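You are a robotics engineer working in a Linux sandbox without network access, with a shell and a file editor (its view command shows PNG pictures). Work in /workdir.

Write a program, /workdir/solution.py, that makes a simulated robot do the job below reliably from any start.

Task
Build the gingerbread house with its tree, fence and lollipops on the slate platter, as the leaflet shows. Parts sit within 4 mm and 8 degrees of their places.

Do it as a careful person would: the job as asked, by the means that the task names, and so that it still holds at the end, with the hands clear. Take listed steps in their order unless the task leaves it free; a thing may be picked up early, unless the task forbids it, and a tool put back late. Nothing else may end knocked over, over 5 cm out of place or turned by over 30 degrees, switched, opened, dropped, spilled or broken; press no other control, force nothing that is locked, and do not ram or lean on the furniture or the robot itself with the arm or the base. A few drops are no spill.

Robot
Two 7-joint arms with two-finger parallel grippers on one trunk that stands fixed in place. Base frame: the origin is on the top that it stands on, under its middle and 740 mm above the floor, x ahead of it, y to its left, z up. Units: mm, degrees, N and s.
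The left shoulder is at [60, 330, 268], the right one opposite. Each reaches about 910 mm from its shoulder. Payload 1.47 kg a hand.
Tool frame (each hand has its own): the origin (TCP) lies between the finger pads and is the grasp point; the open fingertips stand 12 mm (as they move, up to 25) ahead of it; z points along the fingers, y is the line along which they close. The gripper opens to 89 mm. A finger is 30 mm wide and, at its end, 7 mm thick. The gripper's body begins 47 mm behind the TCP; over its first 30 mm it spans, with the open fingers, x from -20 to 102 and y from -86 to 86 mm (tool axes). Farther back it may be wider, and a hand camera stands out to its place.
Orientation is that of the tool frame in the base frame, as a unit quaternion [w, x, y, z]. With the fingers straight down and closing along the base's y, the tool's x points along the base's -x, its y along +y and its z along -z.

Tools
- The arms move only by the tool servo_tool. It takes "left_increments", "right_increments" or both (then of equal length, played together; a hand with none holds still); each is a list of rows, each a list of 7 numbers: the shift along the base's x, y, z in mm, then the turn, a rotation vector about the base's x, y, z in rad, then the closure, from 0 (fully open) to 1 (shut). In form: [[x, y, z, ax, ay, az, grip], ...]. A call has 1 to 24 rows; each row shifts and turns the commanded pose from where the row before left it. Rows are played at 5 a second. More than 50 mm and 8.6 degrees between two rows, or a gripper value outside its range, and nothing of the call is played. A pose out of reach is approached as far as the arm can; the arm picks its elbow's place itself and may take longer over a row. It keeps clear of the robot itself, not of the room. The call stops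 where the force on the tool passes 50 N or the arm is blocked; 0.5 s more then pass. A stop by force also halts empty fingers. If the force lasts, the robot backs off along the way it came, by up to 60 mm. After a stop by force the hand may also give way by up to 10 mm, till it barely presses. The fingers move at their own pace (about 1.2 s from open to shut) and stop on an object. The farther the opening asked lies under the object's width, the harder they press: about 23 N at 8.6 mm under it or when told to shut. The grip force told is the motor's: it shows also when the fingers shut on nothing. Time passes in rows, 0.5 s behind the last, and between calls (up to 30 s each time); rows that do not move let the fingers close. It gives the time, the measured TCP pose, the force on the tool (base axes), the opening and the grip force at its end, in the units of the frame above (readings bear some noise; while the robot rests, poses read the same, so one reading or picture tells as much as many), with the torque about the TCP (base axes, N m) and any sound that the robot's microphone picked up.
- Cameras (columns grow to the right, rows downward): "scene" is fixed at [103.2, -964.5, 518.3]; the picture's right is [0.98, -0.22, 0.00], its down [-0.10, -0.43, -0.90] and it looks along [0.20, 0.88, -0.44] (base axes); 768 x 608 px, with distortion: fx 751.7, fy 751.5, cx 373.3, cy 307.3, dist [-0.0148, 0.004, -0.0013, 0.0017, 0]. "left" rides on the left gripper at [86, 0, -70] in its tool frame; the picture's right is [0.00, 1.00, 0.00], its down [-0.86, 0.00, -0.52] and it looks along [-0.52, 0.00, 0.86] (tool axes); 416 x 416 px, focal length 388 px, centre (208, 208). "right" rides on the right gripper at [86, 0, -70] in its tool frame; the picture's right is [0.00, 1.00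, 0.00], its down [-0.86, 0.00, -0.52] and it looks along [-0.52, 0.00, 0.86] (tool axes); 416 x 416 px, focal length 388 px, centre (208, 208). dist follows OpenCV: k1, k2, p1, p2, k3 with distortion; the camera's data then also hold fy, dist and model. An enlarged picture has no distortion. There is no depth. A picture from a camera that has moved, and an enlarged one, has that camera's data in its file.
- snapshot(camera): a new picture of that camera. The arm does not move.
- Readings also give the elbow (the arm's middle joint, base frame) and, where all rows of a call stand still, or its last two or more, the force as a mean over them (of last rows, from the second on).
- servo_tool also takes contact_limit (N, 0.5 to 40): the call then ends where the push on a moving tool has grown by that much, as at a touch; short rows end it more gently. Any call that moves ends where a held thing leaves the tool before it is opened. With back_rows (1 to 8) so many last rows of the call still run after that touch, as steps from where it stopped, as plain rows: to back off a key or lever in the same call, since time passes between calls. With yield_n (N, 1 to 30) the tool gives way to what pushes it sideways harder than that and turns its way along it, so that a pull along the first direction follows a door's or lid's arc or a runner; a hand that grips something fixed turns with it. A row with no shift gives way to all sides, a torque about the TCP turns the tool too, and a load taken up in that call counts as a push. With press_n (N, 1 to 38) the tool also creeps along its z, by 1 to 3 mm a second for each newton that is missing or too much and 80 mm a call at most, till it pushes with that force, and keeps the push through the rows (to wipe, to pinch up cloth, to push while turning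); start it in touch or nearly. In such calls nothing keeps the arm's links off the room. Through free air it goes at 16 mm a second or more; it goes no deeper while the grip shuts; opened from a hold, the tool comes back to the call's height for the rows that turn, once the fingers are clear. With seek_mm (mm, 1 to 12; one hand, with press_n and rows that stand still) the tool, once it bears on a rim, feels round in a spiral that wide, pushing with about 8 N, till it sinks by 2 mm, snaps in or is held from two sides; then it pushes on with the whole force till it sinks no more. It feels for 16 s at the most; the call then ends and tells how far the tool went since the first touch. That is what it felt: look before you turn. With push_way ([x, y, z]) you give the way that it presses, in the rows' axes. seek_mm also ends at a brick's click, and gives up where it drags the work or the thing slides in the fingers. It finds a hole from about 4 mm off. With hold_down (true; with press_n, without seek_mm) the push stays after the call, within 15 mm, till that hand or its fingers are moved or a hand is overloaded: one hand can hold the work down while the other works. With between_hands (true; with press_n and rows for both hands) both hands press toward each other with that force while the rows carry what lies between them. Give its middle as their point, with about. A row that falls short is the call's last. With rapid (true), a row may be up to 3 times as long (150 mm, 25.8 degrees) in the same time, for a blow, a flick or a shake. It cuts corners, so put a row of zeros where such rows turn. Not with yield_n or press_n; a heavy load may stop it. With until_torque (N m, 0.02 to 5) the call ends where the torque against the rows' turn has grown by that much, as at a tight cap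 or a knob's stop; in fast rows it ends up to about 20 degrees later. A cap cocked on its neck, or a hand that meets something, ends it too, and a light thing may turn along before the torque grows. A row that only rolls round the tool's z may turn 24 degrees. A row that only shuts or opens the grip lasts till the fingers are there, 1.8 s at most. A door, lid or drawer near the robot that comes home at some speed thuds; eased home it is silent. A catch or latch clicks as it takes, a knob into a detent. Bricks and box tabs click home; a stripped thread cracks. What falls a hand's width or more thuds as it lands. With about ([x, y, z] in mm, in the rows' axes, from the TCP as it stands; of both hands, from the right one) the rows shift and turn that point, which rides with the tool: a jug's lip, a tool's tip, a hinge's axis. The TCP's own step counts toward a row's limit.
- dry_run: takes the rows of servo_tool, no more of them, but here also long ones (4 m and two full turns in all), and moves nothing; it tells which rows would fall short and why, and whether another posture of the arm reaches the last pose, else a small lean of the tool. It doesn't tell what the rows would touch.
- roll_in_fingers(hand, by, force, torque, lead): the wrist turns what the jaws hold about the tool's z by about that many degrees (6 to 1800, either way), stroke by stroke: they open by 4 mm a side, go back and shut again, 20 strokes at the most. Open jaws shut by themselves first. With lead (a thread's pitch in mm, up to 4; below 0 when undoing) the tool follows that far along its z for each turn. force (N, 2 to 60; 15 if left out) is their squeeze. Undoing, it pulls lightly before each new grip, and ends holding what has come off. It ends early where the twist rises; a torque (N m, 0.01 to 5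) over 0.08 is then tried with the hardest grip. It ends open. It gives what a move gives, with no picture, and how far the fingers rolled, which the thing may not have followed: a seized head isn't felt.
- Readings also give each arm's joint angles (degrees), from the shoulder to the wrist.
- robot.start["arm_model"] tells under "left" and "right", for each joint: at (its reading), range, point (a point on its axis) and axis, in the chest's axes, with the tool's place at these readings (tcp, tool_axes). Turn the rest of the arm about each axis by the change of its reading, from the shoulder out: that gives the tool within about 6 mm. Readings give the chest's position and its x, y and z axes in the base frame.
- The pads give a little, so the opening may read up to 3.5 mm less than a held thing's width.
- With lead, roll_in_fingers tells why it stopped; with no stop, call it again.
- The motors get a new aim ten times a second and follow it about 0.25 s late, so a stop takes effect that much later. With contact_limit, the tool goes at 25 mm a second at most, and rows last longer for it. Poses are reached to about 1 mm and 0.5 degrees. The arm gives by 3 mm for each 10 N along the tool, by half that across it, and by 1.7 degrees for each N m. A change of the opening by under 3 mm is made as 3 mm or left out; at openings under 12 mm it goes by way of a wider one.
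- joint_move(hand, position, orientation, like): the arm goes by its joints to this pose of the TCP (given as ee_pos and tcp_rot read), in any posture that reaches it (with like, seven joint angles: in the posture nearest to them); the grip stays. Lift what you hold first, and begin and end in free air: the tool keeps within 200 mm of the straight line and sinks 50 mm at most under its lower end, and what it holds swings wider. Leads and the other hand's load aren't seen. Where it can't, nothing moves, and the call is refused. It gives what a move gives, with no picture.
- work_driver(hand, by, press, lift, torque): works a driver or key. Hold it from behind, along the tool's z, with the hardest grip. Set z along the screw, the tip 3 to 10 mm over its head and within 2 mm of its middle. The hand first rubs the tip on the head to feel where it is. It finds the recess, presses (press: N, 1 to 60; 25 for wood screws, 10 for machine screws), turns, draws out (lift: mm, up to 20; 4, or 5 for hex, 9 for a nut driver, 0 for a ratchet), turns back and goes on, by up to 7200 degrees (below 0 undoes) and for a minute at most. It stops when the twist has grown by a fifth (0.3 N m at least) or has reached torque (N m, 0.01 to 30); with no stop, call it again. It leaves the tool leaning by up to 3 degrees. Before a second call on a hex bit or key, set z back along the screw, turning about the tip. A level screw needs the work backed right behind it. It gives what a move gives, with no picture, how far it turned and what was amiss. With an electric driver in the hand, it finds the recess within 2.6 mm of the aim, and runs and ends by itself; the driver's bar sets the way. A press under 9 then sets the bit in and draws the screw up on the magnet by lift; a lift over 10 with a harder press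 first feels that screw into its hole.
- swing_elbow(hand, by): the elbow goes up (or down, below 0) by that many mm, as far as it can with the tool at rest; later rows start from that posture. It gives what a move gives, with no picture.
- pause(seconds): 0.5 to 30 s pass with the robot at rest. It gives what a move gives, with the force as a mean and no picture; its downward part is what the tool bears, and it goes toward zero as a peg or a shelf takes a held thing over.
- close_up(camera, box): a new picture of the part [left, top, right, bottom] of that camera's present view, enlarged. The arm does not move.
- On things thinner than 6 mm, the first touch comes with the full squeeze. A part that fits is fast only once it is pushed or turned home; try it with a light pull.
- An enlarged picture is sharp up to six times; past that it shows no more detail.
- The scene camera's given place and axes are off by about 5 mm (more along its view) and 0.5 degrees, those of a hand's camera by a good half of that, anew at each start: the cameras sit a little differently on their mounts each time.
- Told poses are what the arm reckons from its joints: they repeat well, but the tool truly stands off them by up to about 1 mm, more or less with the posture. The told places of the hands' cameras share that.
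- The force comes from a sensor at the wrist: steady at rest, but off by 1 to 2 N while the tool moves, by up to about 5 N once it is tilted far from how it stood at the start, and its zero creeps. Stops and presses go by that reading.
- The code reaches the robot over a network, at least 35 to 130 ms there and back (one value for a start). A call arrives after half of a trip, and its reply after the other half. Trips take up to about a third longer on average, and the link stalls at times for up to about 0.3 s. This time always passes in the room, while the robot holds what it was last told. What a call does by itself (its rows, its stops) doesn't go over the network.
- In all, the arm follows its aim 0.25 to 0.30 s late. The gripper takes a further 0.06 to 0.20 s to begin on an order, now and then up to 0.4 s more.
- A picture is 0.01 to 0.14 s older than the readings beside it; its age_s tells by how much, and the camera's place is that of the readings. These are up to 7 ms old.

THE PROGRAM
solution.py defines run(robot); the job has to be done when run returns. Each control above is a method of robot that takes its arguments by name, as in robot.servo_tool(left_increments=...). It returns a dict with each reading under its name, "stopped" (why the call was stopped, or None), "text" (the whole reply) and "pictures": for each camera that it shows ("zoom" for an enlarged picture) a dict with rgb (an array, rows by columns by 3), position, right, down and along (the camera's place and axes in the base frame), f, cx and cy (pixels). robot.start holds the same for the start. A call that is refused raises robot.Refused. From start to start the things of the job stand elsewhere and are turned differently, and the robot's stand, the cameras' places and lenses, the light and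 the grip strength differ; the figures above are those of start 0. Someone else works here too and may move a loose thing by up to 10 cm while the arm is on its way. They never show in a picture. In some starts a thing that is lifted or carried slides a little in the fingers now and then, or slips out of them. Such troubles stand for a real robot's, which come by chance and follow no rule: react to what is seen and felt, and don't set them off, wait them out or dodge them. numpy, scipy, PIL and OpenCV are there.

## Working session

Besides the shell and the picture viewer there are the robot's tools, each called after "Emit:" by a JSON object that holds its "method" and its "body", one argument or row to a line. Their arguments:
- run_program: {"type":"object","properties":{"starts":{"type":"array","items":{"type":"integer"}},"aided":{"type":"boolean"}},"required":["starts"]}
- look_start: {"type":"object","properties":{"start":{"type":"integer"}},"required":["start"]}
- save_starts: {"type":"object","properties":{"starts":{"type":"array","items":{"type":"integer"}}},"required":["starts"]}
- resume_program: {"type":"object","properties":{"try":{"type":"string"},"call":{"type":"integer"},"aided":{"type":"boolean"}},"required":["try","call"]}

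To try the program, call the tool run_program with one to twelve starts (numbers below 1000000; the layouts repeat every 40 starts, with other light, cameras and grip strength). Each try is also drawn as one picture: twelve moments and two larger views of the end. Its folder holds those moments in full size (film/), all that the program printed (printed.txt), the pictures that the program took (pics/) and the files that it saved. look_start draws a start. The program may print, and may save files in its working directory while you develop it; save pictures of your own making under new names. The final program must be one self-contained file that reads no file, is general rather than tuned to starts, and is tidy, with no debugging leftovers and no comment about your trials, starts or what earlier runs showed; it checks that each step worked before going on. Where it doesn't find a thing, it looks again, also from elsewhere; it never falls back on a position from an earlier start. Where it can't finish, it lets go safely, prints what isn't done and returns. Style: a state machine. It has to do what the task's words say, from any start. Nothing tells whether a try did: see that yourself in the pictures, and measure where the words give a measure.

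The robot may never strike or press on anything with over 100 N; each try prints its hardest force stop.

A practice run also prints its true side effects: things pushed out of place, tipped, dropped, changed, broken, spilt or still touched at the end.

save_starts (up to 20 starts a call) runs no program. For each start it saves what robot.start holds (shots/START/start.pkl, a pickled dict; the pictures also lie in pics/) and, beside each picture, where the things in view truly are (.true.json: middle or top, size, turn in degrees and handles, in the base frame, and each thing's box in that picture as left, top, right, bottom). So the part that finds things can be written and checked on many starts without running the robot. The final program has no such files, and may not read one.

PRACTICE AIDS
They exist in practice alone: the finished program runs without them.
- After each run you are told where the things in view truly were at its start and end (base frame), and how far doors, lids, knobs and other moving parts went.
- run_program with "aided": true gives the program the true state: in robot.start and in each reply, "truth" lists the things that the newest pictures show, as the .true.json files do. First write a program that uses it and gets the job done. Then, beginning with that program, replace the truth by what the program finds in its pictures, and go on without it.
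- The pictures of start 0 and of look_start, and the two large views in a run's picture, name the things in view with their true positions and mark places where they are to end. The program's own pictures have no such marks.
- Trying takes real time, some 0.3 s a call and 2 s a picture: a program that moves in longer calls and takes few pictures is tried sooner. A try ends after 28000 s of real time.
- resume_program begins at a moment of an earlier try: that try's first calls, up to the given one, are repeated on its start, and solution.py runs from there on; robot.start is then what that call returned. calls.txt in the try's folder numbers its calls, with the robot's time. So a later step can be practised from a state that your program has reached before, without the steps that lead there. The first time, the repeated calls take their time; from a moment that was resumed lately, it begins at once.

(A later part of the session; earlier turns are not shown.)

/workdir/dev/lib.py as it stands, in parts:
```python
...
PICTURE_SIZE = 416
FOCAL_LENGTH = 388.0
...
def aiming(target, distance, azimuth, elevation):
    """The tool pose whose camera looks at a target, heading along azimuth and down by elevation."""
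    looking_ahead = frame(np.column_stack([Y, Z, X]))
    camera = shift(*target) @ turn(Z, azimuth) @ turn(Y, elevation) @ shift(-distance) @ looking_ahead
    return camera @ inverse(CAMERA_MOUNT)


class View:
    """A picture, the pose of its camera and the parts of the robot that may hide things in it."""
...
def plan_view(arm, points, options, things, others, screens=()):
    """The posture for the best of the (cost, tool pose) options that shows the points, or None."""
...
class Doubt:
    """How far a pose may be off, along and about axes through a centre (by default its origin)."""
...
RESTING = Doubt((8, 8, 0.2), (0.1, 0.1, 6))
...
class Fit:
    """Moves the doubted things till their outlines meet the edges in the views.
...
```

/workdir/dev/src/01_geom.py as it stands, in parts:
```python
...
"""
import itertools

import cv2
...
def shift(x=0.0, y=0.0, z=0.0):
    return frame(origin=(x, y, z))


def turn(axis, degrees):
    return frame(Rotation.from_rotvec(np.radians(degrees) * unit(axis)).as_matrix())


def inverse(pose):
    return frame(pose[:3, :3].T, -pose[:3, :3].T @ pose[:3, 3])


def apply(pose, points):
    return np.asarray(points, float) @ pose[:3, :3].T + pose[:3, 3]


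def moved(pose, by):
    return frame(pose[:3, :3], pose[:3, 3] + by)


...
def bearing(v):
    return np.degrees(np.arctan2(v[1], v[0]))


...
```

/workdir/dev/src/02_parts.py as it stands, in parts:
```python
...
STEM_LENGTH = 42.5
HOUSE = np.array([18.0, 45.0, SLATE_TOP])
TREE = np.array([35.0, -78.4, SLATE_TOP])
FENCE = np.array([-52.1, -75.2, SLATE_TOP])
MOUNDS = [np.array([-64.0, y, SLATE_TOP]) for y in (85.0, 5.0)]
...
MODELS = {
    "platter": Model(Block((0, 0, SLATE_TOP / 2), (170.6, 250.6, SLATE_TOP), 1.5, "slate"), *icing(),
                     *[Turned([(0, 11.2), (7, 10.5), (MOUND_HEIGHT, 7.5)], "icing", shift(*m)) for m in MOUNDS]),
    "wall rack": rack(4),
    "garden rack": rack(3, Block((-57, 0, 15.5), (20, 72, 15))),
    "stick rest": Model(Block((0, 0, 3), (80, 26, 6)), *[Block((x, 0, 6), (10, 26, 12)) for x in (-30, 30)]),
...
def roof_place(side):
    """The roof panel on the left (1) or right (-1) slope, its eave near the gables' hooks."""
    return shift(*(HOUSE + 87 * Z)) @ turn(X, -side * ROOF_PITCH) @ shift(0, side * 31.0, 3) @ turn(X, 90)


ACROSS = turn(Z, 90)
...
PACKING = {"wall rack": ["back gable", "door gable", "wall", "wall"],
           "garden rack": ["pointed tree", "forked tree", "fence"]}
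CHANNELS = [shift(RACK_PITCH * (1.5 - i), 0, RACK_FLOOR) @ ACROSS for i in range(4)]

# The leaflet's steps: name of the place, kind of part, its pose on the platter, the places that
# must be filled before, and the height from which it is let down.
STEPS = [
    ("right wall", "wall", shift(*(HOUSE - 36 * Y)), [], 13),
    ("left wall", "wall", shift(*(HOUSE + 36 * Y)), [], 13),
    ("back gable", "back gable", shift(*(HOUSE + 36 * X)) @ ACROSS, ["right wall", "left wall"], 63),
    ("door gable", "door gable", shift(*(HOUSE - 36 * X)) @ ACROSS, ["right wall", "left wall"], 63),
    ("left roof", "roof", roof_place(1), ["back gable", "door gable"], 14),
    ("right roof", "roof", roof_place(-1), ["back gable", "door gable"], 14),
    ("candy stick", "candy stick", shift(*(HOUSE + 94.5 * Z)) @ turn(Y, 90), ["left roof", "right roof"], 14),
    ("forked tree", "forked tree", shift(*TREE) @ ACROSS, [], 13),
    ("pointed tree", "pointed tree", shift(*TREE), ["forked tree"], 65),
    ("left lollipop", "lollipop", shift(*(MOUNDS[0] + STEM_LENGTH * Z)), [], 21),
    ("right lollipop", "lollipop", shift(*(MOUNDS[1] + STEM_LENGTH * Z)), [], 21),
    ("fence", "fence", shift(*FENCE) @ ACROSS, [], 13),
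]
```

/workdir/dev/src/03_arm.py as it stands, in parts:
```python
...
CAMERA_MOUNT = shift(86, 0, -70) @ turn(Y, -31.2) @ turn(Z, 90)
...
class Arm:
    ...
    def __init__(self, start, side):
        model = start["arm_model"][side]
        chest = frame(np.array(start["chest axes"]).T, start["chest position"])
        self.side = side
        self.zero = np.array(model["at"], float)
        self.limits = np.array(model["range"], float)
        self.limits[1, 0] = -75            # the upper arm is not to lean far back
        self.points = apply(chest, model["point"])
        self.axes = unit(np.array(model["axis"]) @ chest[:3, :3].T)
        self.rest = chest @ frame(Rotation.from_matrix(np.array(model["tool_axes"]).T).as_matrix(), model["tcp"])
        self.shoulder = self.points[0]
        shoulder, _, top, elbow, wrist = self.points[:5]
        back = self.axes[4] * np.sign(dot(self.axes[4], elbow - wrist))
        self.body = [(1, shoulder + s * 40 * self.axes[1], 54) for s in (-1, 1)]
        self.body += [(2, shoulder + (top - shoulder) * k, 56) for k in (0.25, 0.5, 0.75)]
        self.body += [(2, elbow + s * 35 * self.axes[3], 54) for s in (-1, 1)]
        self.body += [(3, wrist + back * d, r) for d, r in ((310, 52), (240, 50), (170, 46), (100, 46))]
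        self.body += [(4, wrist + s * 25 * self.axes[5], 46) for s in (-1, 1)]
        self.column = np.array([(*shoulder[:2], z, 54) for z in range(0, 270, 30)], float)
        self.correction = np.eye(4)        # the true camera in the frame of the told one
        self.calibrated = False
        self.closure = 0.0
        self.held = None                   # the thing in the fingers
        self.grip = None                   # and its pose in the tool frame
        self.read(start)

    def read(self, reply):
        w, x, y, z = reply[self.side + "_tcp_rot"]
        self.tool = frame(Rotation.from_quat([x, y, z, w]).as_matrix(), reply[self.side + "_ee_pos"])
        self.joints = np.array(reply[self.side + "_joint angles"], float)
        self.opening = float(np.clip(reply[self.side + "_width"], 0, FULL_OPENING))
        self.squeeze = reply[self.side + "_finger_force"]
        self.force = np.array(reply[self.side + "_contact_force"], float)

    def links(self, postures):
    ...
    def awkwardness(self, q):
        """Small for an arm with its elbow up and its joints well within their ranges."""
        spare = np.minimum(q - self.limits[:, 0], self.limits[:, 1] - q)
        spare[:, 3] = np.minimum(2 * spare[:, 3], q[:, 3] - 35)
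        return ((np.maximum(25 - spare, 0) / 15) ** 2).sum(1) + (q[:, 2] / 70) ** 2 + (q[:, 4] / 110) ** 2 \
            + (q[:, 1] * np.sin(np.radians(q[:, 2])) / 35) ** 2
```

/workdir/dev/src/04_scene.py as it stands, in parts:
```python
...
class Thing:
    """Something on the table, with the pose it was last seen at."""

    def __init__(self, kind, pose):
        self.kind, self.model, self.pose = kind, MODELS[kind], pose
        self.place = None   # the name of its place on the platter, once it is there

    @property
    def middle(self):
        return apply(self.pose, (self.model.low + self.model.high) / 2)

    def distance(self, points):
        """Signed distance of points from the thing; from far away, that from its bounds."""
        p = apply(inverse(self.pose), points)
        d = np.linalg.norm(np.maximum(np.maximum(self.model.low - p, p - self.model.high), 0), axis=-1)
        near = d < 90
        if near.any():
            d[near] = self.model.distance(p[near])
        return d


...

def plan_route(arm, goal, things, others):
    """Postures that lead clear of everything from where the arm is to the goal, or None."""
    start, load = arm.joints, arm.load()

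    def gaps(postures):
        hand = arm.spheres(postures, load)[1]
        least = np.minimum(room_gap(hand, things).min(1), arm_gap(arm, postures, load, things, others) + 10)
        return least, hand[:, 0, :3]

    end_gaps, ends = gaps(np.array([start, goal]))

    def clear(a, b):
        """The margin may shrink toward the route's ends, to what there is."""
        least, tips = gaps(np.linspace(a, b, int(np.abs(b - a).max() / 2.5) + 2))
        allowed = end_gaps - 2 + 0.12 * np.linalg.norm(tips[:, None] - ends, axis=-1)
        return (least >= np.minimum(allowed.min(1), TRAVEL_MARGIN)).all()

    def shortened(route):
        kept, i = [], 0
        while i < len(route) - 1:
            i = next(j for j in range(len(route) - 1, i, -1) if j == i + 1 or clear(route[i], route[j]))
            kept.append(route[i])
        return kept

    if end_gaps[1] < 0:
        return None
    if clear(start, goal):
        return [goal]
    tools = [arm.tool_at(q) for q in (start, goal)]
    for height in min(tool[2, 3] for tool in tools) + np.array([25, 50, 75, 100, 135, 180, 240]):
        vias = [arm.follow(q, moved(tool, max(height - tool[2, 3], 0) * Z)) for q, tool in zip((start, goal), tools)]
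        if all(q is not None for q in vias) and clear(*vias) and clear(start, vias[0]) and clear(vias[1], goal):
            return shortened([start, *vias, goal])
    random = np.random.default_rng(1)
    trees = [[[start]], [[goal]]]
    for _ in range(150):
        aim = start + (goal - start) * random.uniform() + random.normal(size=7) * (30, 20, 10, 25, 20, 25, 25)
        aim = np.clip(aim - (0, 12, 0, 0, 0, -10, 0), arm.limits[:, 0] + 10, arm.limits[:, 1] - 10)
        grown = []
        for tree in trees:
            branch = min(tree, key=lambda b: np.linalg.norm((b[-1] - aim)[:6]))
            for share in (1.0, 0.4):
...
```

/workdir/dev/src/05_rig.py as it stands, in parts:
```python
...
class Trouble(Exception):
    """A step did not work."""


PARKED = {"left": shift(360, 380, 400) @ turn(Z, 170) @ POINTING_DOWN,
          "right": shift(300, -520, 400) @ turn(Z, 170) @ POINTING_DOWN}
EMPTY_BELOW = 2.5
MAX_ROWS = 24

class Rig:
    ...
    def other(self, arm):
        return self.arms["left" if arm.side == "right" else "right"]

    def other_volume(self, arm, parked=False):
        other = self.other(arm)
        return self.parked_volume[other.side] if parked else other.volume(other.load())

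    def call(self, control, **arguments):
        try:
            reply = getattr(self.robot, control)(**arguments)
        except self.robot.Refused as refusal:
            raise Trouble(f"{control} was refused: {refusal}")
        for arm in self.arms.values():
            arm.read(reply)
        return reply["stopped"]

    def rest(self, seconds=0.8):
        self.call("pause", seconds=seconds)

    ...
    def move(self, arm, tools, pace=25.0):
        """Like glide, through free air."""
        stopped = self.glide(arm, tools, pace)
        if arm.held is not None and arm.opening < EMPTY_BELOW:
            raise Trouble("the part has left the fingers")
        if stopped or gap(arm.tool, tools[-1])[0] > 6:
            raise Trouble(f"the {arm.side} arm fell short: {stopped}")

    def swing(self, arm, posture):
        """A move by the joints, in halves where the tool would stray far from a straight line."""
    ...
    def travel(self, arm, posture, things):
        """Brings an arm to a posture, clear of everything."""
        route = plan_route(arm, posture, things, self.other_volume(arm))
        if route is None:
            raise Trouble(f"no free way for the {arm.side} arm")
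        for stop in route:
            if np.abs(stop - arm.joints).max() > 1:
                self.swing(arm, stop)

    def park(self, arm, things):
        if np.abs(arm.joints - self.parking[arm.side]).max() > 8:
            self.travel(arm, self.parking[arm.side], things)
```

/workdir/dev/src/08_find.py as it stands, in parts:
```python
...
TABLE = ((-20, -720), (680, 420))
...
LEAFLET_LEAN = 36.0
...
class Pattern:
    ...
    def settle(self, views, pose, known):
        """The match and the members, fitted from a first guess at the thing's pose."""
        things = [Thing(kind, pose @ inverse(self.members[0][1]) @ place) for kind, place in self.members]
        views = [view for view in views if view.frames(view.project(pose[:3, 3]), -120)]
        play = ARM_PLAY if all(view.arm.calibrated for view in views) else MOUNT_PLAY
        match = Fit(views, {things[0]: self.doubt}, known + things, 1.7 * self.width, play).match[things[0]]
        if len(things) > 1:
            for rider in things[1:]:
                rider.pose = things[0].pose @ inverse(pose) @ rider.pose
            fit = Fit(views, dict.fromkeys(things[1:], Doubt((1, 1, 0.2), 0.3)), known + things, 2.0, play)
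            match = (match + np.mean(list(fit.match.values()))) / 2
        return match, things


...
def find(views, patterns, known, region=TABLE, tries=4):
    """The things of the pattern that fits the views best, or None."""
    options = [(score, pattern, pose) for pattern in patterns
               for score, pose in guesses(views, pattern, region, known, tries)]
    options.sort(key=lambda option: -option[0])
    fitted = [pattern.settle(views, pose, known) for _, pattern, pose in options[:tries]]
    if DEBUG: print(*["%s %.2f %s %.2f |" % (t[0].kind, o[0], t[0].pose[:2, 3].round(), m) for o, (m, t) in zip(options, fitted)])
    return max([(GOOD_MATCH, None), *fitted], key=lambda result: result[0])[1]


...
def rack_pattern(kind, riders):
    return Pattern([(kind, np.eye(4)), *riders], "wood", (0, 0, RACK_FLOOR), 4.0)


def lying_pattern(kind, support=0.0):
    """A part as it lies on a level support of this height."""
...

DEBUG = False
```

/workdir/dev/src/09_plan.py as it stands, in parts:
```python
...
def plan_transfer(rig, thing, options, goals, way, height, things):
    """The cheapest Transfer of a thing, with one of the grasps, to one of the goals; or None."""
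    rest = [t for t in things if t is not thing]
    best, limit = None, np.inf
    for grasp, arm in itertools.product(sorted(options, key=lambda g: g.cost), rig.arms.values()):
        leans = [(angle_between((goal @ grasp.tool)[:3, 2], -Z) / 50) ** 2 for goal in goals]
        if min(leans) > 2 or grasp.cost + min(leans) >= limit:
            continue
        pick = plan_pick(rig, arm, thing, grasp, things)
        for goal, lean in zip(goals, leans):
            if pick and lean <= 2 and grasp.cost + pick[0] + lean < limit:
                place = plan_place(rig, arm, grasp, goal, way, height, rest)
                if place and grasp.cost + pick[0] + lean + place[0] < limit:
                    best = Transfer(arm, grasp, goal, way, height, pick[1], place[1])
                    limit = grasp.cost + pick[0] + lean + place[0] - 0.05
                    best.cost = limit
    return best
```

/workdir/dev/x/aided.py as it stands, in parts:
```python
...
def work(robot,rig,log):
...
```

View /workdir/start0/pics/000_scene.png

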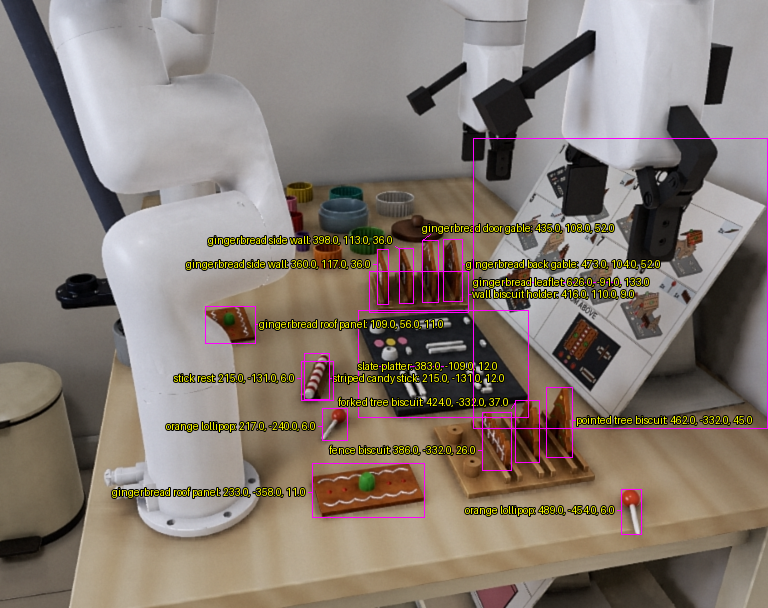

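```bash
cd /workdir; cat runs/010_start10/printed.txt; ls runs/010_start10 runs/016_start10; cat runs/016_start10/printed.txt; cat dev/x/exp3.py
```

```text
right wall r w4.8 slide [ 0.   0.1 -0.3] tilt 0 w4.8 depth -0.2 F [0. 0. 0.] stopped in r at [18.2  8.9 40. ] yaw 90.0 tilt 0 
left wall l w4.8 slide [ 1.3 -0.7  0. ] tilt 0 w4.8 depth -0.1 F [ 3. -0.  1.] stopped in r at [17.7 80.3 40. ] yaw 90.0 tilt 0 
back gable r w5.2 slide [-0.5 -0.8  0.6] tilt 0 w5.2 depth -0.1 F [0. 0. 0.] stopped in r at [53.6 44.8 56. ] yaw 0.0 tilt 0 
door gable r w5.2 slide [0.1 0.1 3.5] tilt 0 w4.8 depth 0.5 F [0. 0. 0.] stopped in r at [-17.8  45.4  56. ] yaw 0.0 tilt 0 
left roof l w14.8 slide [0. 0. 0.] tilt 35 w14.4 depth 0.3 F [0. 1. 1.] stopped in r at [17.  77.2 89. ] yaw 0.0 tilt 35 
right roof r w14.0 slide [0. 0. 0.] tilt 35 w12.5 depth -0.3 F [ 1.  0. -0.] stopped in r at [19.2  9.1 87. ] yaw 175.0 tilt 35 
candy stick r w12.0 slide [ 0.6  0.6 -0.1] tilt 1 w12.0 depth 1.2 F [ 0.  0. -0.] stopped in r at [ 18.2  37.1 101. ] yaw 0.0 tilt 54 
forked tree r w5.6 slide [-0.  -0.3 -0.1] tilt 1 w5.6 depth 0.1 F [0. 1. 0.] stopped in r at [ 35.3 -77.7  41. ] yaw 0.0 tilt 0 
pointed tree r w5.2 slide [ 0.6 -0.4 -0.2] tilt 0 w5.2 depth -0.1 F [0. 0. 0.] stopped in r at [ 35.4 -78.7  49. ] yaw 90.0 tilt 0 
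left lollipop l w17.2 solution.py:923: RuntimeWarning: invalid value encountered in sqrt
  pose=z_along(h*np.sqrt(1-s*s)+s*Z,[*(c+16.5*h)[:2],9.5])
slide [ 0.5  0.9 -0. ] tilt 1 w17.2 depth 0.1 F [-0.  1.  0.] stopped in r at [-66.3  85.5  38. ] yaw 130.0 tilt 10 
right lollipop r w17.6 slide [-0.3 -0.7  0.7] tilt 2 w17.6 depth -1.0 F [0. 0. 0.] stopped in r at [-62.5   1.5  38. ] yaw 70.0 tilt 10 
fence r w5.6 slide [0.5 0.  1. ] tilt 0 w5.6 depth 0.1 F [1. 0. 0.] stopped in r at [-51.4 -75.8  30. ] yaw 0.0 tilt 0 
runs/010_start10:
calls.txt
film
film.png
log.pkl
pics
printed.txt
solution.py

runs/016_start10:
calls.txt
film
film.png
log.pkl
pics
printed.txt
solution.py
{'name': 'orange lollipop', 'centre': [266.0, -199.0, 6.0], 'size': [19.0, 19.0, 52.0], 'yaw': 139.0, 'tilt': 80, 'foot_top_z': [-9.0, 22.0]}
hover [-0.2 -0.   5.5] 1 32.0 [33.0, 86.0] [-0.4  0.4 -0.1] 84.8
touch [ -1.1  -1.1 -16.5] 3 32.0 [11.0, 65.0] [-0.4  0.2  0.2] 63.4
push [ -1.1  -1.1 -16.5] 3 32.0 [11.0, 65.0] [ 0.2 -0.4  0.4] 63.0
push [  0.1  -3.  -16.5] 8 32.0 [11.0, 66.0] [-0.3  0.7  0.7] 62.0
open [  0.1  -3.  -16.5] 9 32.0 [10.0, 66.0] [-0.2  0.3 -0.3] 61.9
left [  0.1  -3.  -16.5] 9 32.0 [10.0, 66.0] [-0.2  0.2  0.1] 112.4
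solution.py:917: RuntimeWarning: invalid value encountered in sqrt
  pose=z_along(h*np.sqrt(1-s*s)+s*Z,[*(c+16.5*h)[:2],9.5])
numpy/linalg/_linalg.py:2431: RuntimeWarning: invalid value encountered in det
  r = _umath_linalg.det(a, signature=signature)
Traceback (most recent call last):
  File "solution.py", line 999, in run
    s=min([x for x in map(true_thing,tr) if x is not None and x.kind==kind],key=lambda x:gap(x.pose,th.pose)[0]); th.pose=s.pose
  File "solution.py", line 999, in <lambda>
    s=min([x for x in map(true_thing,tr) if x is not None and x.kind==kind],key=lambda x:gap(x.pose,th.pose)[0]); th.pose=s.pose
                                                                                         ~~~^^^^^^^^^^^^^^^^
  File "solution.py", line 61, in gap
    return np.linalg.norm(a[:3, 3] - b[:3, 3]), np.degrees(np.linalg.norm(rotation_vector(a, b)))
                                                                          ~~~~~~~~~~~~~~~^^^^^^
  File "solution.py", line 56, in rotation_vector
    return Rotation.from_matrix(end[:3, :3] @ start[:3, :3].T).as_rotvec()
           ~~~~~~~~~~~~~~~~~~~~^^^^^^^^^^^^^^^^^^^^^^^^^^^^^^^
  File "scipy/spatial/transform/_rotation.pyx", line 1159, in scipy.spatial.transform._rotation.Rotation.from_matrix
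numpy.linalg.LinAlgError: SVD did not converge
def run(robot):
    d=Dev(robot); rig=d.rig; things=d.things; rng=np.random.default_rng(3); out=[]
    for a in rig.arms.values(): rig.park(a,things)
    def feats(arm,qs):
        body,hand=arm.spheres(qs,hand_spheres(89))
        return dict(trunk=(things[0].distance(body[...,:3])-body[...,3]).min(1),trunkh=(things[0].distance(hand[...,:3])-hand[...,3]).min(1),other=sphere_gap(np.concatenate([hand,body],1),rig.other_volume(arm)),
            own=np.minimum(sphere_gap(np.concatenate([hand, body[:, 9:]], axis=1), arm.column),sphere_gap(np.concatenate([hand, body[:, 10:]], axis=1), body[:, :4])),
            room=np.minimum(room_gap(hand,things[3:]).min(1),room_gap(body[:,2:],things[3:]).min(1)),low=np.minimum((hand[...,2]-hand[...,3]).min(1),(body[...,2]-body[...,3]).min(1)))
    t0=time.time()
    while len(out)<260 and time.time()-t0<400:
        arm=rig.arms[rng.choice(['left','right'])]
        want=rng.choice(['other','other','other','trunk','own'])
        for _ in range(400):
            tool=aiming((rng.uniform(100,450),rng.uniform(-450,200),50),rng.uniform(250,400),rng.uniform(-180,180),rng.uniform(20,90))
            if np.linalg.norm(tool[:3,3]-arm.tool[:3,3])>300: continue
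            qs=arm.postures(tool)
            if not len(qs): continue
            qs=qs[arm.awkwardness(qs)<6]
            if not len(qs): continue
            q=qs[rng.integers(len(qs))]
            if np.abs(q-arm.joints)[:6].max()>70: continue
            path=np.linspace(arm.joints,q,25); f=feats(arm,path)
            tips=np.array([arm.tool_at(x)[:3,3] for x in path[::3]])
            if np.linalg.norm(tips - np.linspace(tips[0], tips[-1], 9), axis=1).max()>120 or tips[:, 2].min() < min(tips[0, 2], tips[-1, 2]) - 25: continue
            if f['low'].min()<120 or f['room'].min()<20 or min(f[k].min() for k in('trunk','trunkh','other','own'))<8: continue
            if f[want].min()>60 and rng.uniform()>0.01: continue
            break
        else:
            try: rig.park(arm,things)
            except Trouble: pass
            continue
        rec=dict(side=arm.side,a=arm.joints.copy(),b=q,o=rig.other(arm).joints.copy(),f=f)
        try: rig.swing(arm,q); rec['ok']=True; rec['got']=arm.joints.copy()
        except Trouble as e: rec['ok']=False; rec['why']=str(e)
        out.append(rec)
    pickle.dump(dict(start=robot.start,out=out),open('jm.pkl','wb')); print(len(out),sum(r['ok'] for r in out))
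```

View /workdir/runs/010_start10/film.png

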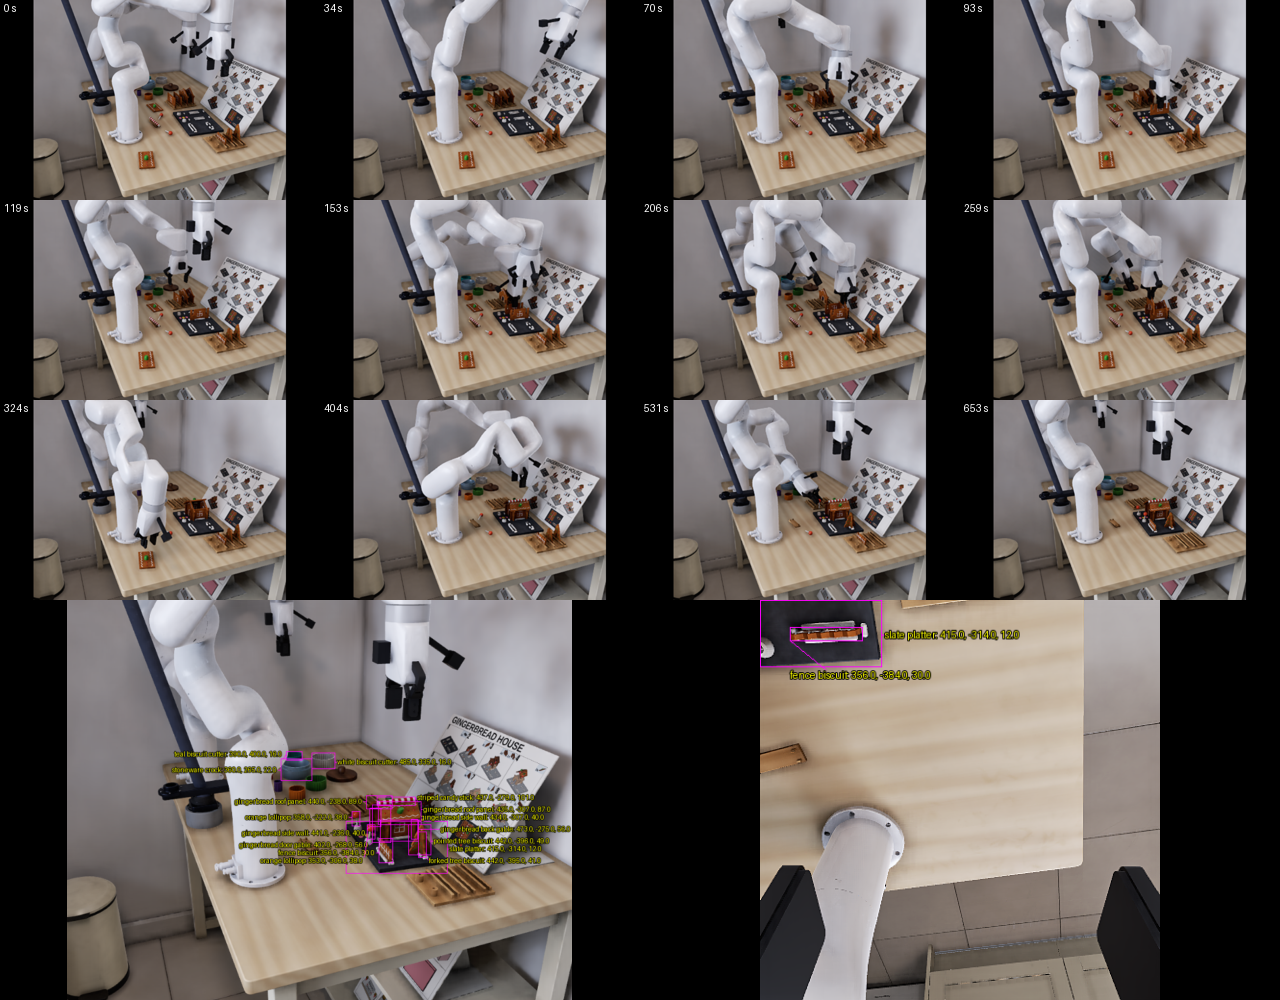

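```bash
cd /workdir/dev && cp -r src src_bak1 && python3 - <<'EOF'
import re
def sub(f,a,b,n=1):
    s=open(f).read(); assert a in s,(f,a); open(f,'w').write(s.replace(a,b,n))
# steps
sub('src/02_parts.py','''# The leaflet's steps: name of the place, kind of part, its pose on the platter, the places that
# must be filled before, and the height from which it is let down.
''','''# The leaflet's steps: name of the place, kind of part, its pose on the platter, and the height
# from which it is let down.
Step = collections.namedtuple("Step", "name kind pose height")
''')
s=open('src/02_parts.py').read()
s=s[:s.index('STEPS = [')]+'''STEPS = [
    Step("right wall", "wall", shift(*(HOUSE - 36 * Y)), 13),
    Step("left wall", "wall", shift(*(HOUSE + 36 * Y)), 13),
    Step("back gable", "back gable", shift(*(HOUSE + 36 * X)) @ ACROSS, 63),
    Step("door gable", "door gable", shift(*(HOUSE - 36 * X)) @ ACROSS, 63),
    Step("left roof", "roof", roof_place(1), 14),
    Step("right roof", "roof", roof_place(-1), 14),
    Step("candy stick", "candy stick", shift(*(HOUSE + 94.5 * Z)) @ turn(Y, 90), 14),
    Step("forked tree", "forked tree", shift(*TREE) @ ACROSS, 13),
    Step("pointed tree", "pointed tree", shift(*TREE), 65),
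    Step("fence", "fence", shift(*FENCE) @ ACROSS, 13),
    Step("left lollipop", "lollipop", shift(*(MOUNDS[0] + STEM_LENGTH * Z)), 19),
    Step("right lollipop", "lollipop", shift(*(MOUNDS[1] + STEM_LENGTH * Z)), 19),
]
KIT = collections.Counter(step.kind for step in STEPS)
'''
open('src/02_parts.py','w').write(s)
sub('src/01_geom.py','import itertools\n','import collections\nimport itertools\n')
# arm
sub('src/03_arm.py','''        self.closure = 0.0
''','''        self.closure = 0.0
        self.shunned = []                  # postures that the robot would not take
''')
sub('src/03_arm.py','''        self.force = np.array(reply[self.side + "_contact_force"], float)
''','''        if self.held is not None:
            self.held.pose = self.tool @ self.grip

    def hold(self, thing):
        """Notes that a thing is in the fingers, at its present pose."""
        thing.ride(None)
        self.held, self.grip = thing, inverse(self.tool) @ thing.pose
''')
sub('src/03_arm.py','''            + (q[:, 1] * np.sin(np.radians(q[:, 2])) / 35) ** 2
''','''            + (q[:, 1] * np.sin(np.radians(q[:, 2])) / 35) ** 2 \\
            + sum(5.0 * (np.abs(q - posture).max(1) < 20) for posture in self.shunned)
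''')
sub('src/04_scene.py','''    """Something on the table, with the pose it was last seen at."""

    def __init__(self, kind, pose):
        self.kind, self.model, self.pose = kind, MODELS[kind], pose
        self.place = None   # the name of its place on the platter, once it is there
''','''    """Something on the table, with the pose it was last seen at. It moves with its base, if it has one."""

    def __init__(self, kind, pose, base=None):
        self.kind, self.model, self.base = kind, MODELS[kind], base
        self.pose = pose
        self.step = None    # the step that it serves, once it is in its place

    @property
    def pose(self):
        return self.offset if self.base is None else self.base.pose @ self.offset

    @pose.setter
    def pose(self, pose):
        self.offset = pose if self.base is None else inverse(self.base.pose) @ pose

    def ride(self, base):
        pose, self.base = self.pose, base
        self.pose = pose
''')
sub('src/08_find.py','''    if DEBUG: print(*["%s %.2f %s %.2f |" % (t[0].kind, o[0], t[0].pose[:2, 3].round(), m) for o, (m, t) in zip(options, fitted)])
''','')
sub('src/08_find.py','''

DEBUG = False''','')
sub('src/08_find.py','''        things = [Thing(kind, pose @ inverse(self.members[0][1]) @ place) for kind, place in self.members]
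''','''        things = [Thing(self.members[0][0], pose)]
        things += [Thing(kind, pose @ place, things[0]) for kind, place in self.members[1:]]
''')
sub('src/08_find.py','''            for rider in things[1:]:
                rider.pose = things[0].pose @ inverse(pose) @ rider.pose
''','')
sub('src/09_plan.py','''                    best.cost = limit
''','')
sub('src/05_rig.py','''EMPTY_BELOW = 2.5
''','''SLACK_GRIP = 1.0    # a lesser squeeze means that the fingers are empty
''')
sub('src/05_rig.py','''        for arm in self.arms.values():
            arm.read(reply)
        return reply["stopped"]
''','''        for arm in self.arms.values():
            arm.read(reply)
        if any(arm.held is not None and arm.squeeze < SLACK_GRIP for arm in self.arms.values()):
            raise Trouble("the part has left the fingers")
        return reply["stopped"]
''')
sub('src/05_rig.py','''        if arm.held is not None and arm.opening < EMPTY_BELOW:
            raise Trouble("the part has left the fingers")
''','')
sub('src/05_rig.py','''        except self.robot.Refused as refusal:
            raise Trouble(f"{control} was refused: {refusal}")
''','''        except self.robot.Refused as refusal:
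            raise Refusal(f"{control} was refused: {refusal}")
''')
sub('src/05_rig.py','''    """A step did not work."""
''','''    """A step did not work."""


class Refusal(Trouble):
    """The robot would not do a move; nothing has moved."""
''')
sub('src/05_rig.py','''        route = plan_route(arm, posture, things, self.other_volume(arm))
        if route is None:
            raise Trouble(f"no free way for the {arm.side} arm")
        for stop in route:
            if np.abs(stop - arm.joints).max() > 1:
                self.swing(arm, stop)
''','''        for detour in range(4):
            route = plan_route(arm, posture, things, self.other_volume(arm), detour)
            if route is None:
                break
            try:
                for stop in route:
                    if np.abs(stop - arm.joints).max() > 1:
                        self.swing(arm, stop)
                    if np.abs(stop - arm.joints).max() > 15:
                        raise Refusal("the arm chose another posture")
                return
            except Refusal:
                continue
        arm.shunned.append(posture)
        raise Trouble(f"no free way for the {arm.side} arm")
''')
sub('src/04_scene.py','''def plan_route(arm, goal, things, others):
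    """Postures that lead clear of everything from where the arm is to the goal, or None."""
''','''def plan_route(arm, goal, things, others, detour=0):
    """Postures that lead clear of everything from where the arm is to the goal, or None.

    Each detour above 1 gives another, roundabout route.
    """
''')
sub('src/04_scene.py','''        kept, i = [], 0
''','''        if detour > 1:
            return route[1:]
        kept, i = [], 0
''')
sub('src/04_scene.py','''    if clear(start, goal):
        return [goal]
''','''    if detour < 2 and clear(start, goal):
        return [goal]
''')
sub('src/04_scene.py','''    for height in min(tool[2, 3] for tool in tools) + np.array([25, 50, 75, 100, 135, 180, 240]):
''','''    for height in min(tool[2, 3] for tool in tools) + np.array([25, 50, 75, 100, 135, 180, 240] * (detour < 2)):
''')
sub('src/04_scene.py','default_rng(1)','default_rng(detour)')
EOF
cat > src/10_stock.py <<'EOF'
# ----------------------------------------------------------------------------- keeping track

OVERVIEW = {"left": [(200, 110), (440, 90)], "right": [(200, -190), (440, -200), (440, -500), (210, -520)]}
NUDGED = Doubt((1.5, 1.5, 0.2), (0.1, 0.1, 0.5))


class Table:
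    """What is known to be on the table, and the looking that tells it."""

    def __init__(self, rig):
        self.rig = rig
        self.things = [Thing("trunk", np.eye(4))]
        self.things += [Thing("arm foot", shift(*arm.shoulder[:2])) for arm in rig.arms.values()]
        # Till the leaflet has been seen, the arms keep out of the far side's lower part.
        self.unseen = [Thing("leaflet", shift(420, y) @ turn(Y, LEAFLET_LEAN)) for y in (-100, -400)]

    def of(self, kind):
        return [thing for thing in self.things if thing.kind == kind]

    @property
    def platter(self):
        return self.of("platter")[0]

    def in_hand(self):
        return [arm.held for arm in self.rig.arms.values() if arm.held is not None]

    def obstacles(self):
        return [thing for thing in self.things if thing not in self.in_hand()] + self.unseen

    def missing(self):
        return KIT - collections.Counter(thing.kind for thing in self.things)

    def picture(self, arm, target=None, radius=None):
        """A view from where the arm stands; with a target, enlarged to a radius round it."""
        self.rig.rest()
        if radius is None:
            reply = self.rig.robot.snapshot(camera=arm.side)
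        else:
            p = apply(inverse(arm.tool @ CAMERA_MOUNT), target)
            half = int(np.clip(FOCAL_LENGTH * radius / max(p[2], 1), 35, PICTURE_SIZE / 2))
            column, row = np.clip(PICTURE_SIZE / 2 + FOCAL_LENGTH * p[:2] / max(p[2], 1), half, PICTURE_SIZE - half)
            box = [int(column) - half, int(row) - half, int(column) + half, int(row) + half]
            reply = self.rig.robot.close_up(camera=arm.side, box=box)
        return View(next(iter(reply["pictures"].values())), arm, self.rig.arms.values())

    def visit(self, arms, points, options):
        """Takes one of the arms to the best viewpoint among (cost, tool pose) options. Tells which, or None."""
        things = self.obstacles()
        for _ in range(2):
            plans = {arm: plan_view(arm, points, options, things, self.rig.other_volume(arm), self.in_hand())
                     for arm in arms}
            arm = min(arms, key=lambda a: plans[a][0])
            if plans[arm][1] is None:
                break
            try:
                self.rig.travel(arm, plans[arm][1], things)
                return arm
            except NoWay:
                continue
        return None

    def look(self, target, distance, azimuth, elevation, arms=None):
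        """A list of one view of a target, from about the given direction; empty where there is no way."""
        arms = arms or [arm for arm in self.rig.arms.values() if arm.held is None]
        options = [(abs(a) / 50 + abs(e) / 30, aiming(target, distance, azimuth + a, min(elevation + e, 90)))
                   for a in range(-80, 81, 20) for e in (-12, 0, 12, 24)]
        arm = self.visit(arms, target[None] + 30 * Z, options)
        return [self.picture(arm)] if arm else []

    def overview(self, offset=(0, 0)):
        """Views of the whole table from above."""
        views = []
        for side, spots in OVERVIEW.items():
            arm = self.rig.arms[side]
            self.rig.park(self.rig.other(arm), self.obstacles())
            for x, y in np.add(spots, offset):
                options = [(abs(a) / 20 + lean / 10, aiming((x, y, 0), 490, a, 90 - lean))
                           for a in (0, -20, 20) for lean in ((0, 5) if x < 300 else (5, 10))]
                if self.visit([arm], np.array([[x, y, 200.0]]), options):
                    views.append(self.picture(arm))
            self.rig.park(arm, self.obstacles())
        return views

    def seek(self, views, patterns, region=TABLE):
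        """Adds the things of the best fitting pattern to the known ones, and tells them."""
        found = find(views, patterns, self.things, region) or []
        self.things += found
        return found

    def calibrate(self, views):
        """Learns how the cameras sit on their mounts, from views of the platter from both sides."""
        centre = self.platter.middle
        for arm in self.rig.arms.values():
            views += self.look(centre, 290, -70, 65, [arm]) + self.look(centre, 290, 70, 65, [arm])
            self.rig.park(arm, self.obstacles())
        Fit(views, {self.platter: RESTING}, self.things, 8.0, calibrate=True)

    def seek_rack(self, views, kind):
        """Finds a rack with its biscuits, and makes sure of them from two more sides."""
        pattern = rack_pattern(kind, list(zip(PACKING[kind], CHANNELS)))
        found = self.seek(views, [pattern])
        if found:
            centre = found[0].pose[:3, 3] + 30 * Z
            views += self.look(centre, 330, -35, 55) + self.look(centre, 330, 35, 55)
            self.things = [thing for thing in self.things if thing not in found]
            if not self.seek(views, [pattern], (centre[:2] - 25, centre[:2] + 25)):
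                self.things += found

    def seek_lying(self, views, kind, region=TABLE):
        supports = (6, 0) if kind == "candy stick" else (0,)
        found = self.seek(views, [lying_pattern(kind, support) for support in supports], region)
        if found and kind == "candy stick" and found[0].pose[2, 3] > 9 and not self.of("stick rest"):
            self.things.append(Thing("stick rest", shift(*found[0].pose[:2, 3]) @ turn(Z, bearing(found[0].pose[:3, 2]))))
        return found
EOF
python3 - <<'EOF'
def sub(f,a,b,n=1):
    s=open(f).read(); assert a in s,(f,a); open(f,'w').write(s.replace(a,b,n))
f='/workdir/dev/src/05_rig.py'
sub(f,'''class Refusal(Trouble):
    """The robot would not do a move; nothing has moved."""
''','''class NoWay(Trouble):
    """An arm can't get where it is to go."""
''')
s=open(f).read().replace('Refusal','NoWay').replace('raise Trouble(f"no free way','raise NoWay(f"no free way'); open(f,'w').write(s)
EOF
```

```text
(no output)
```

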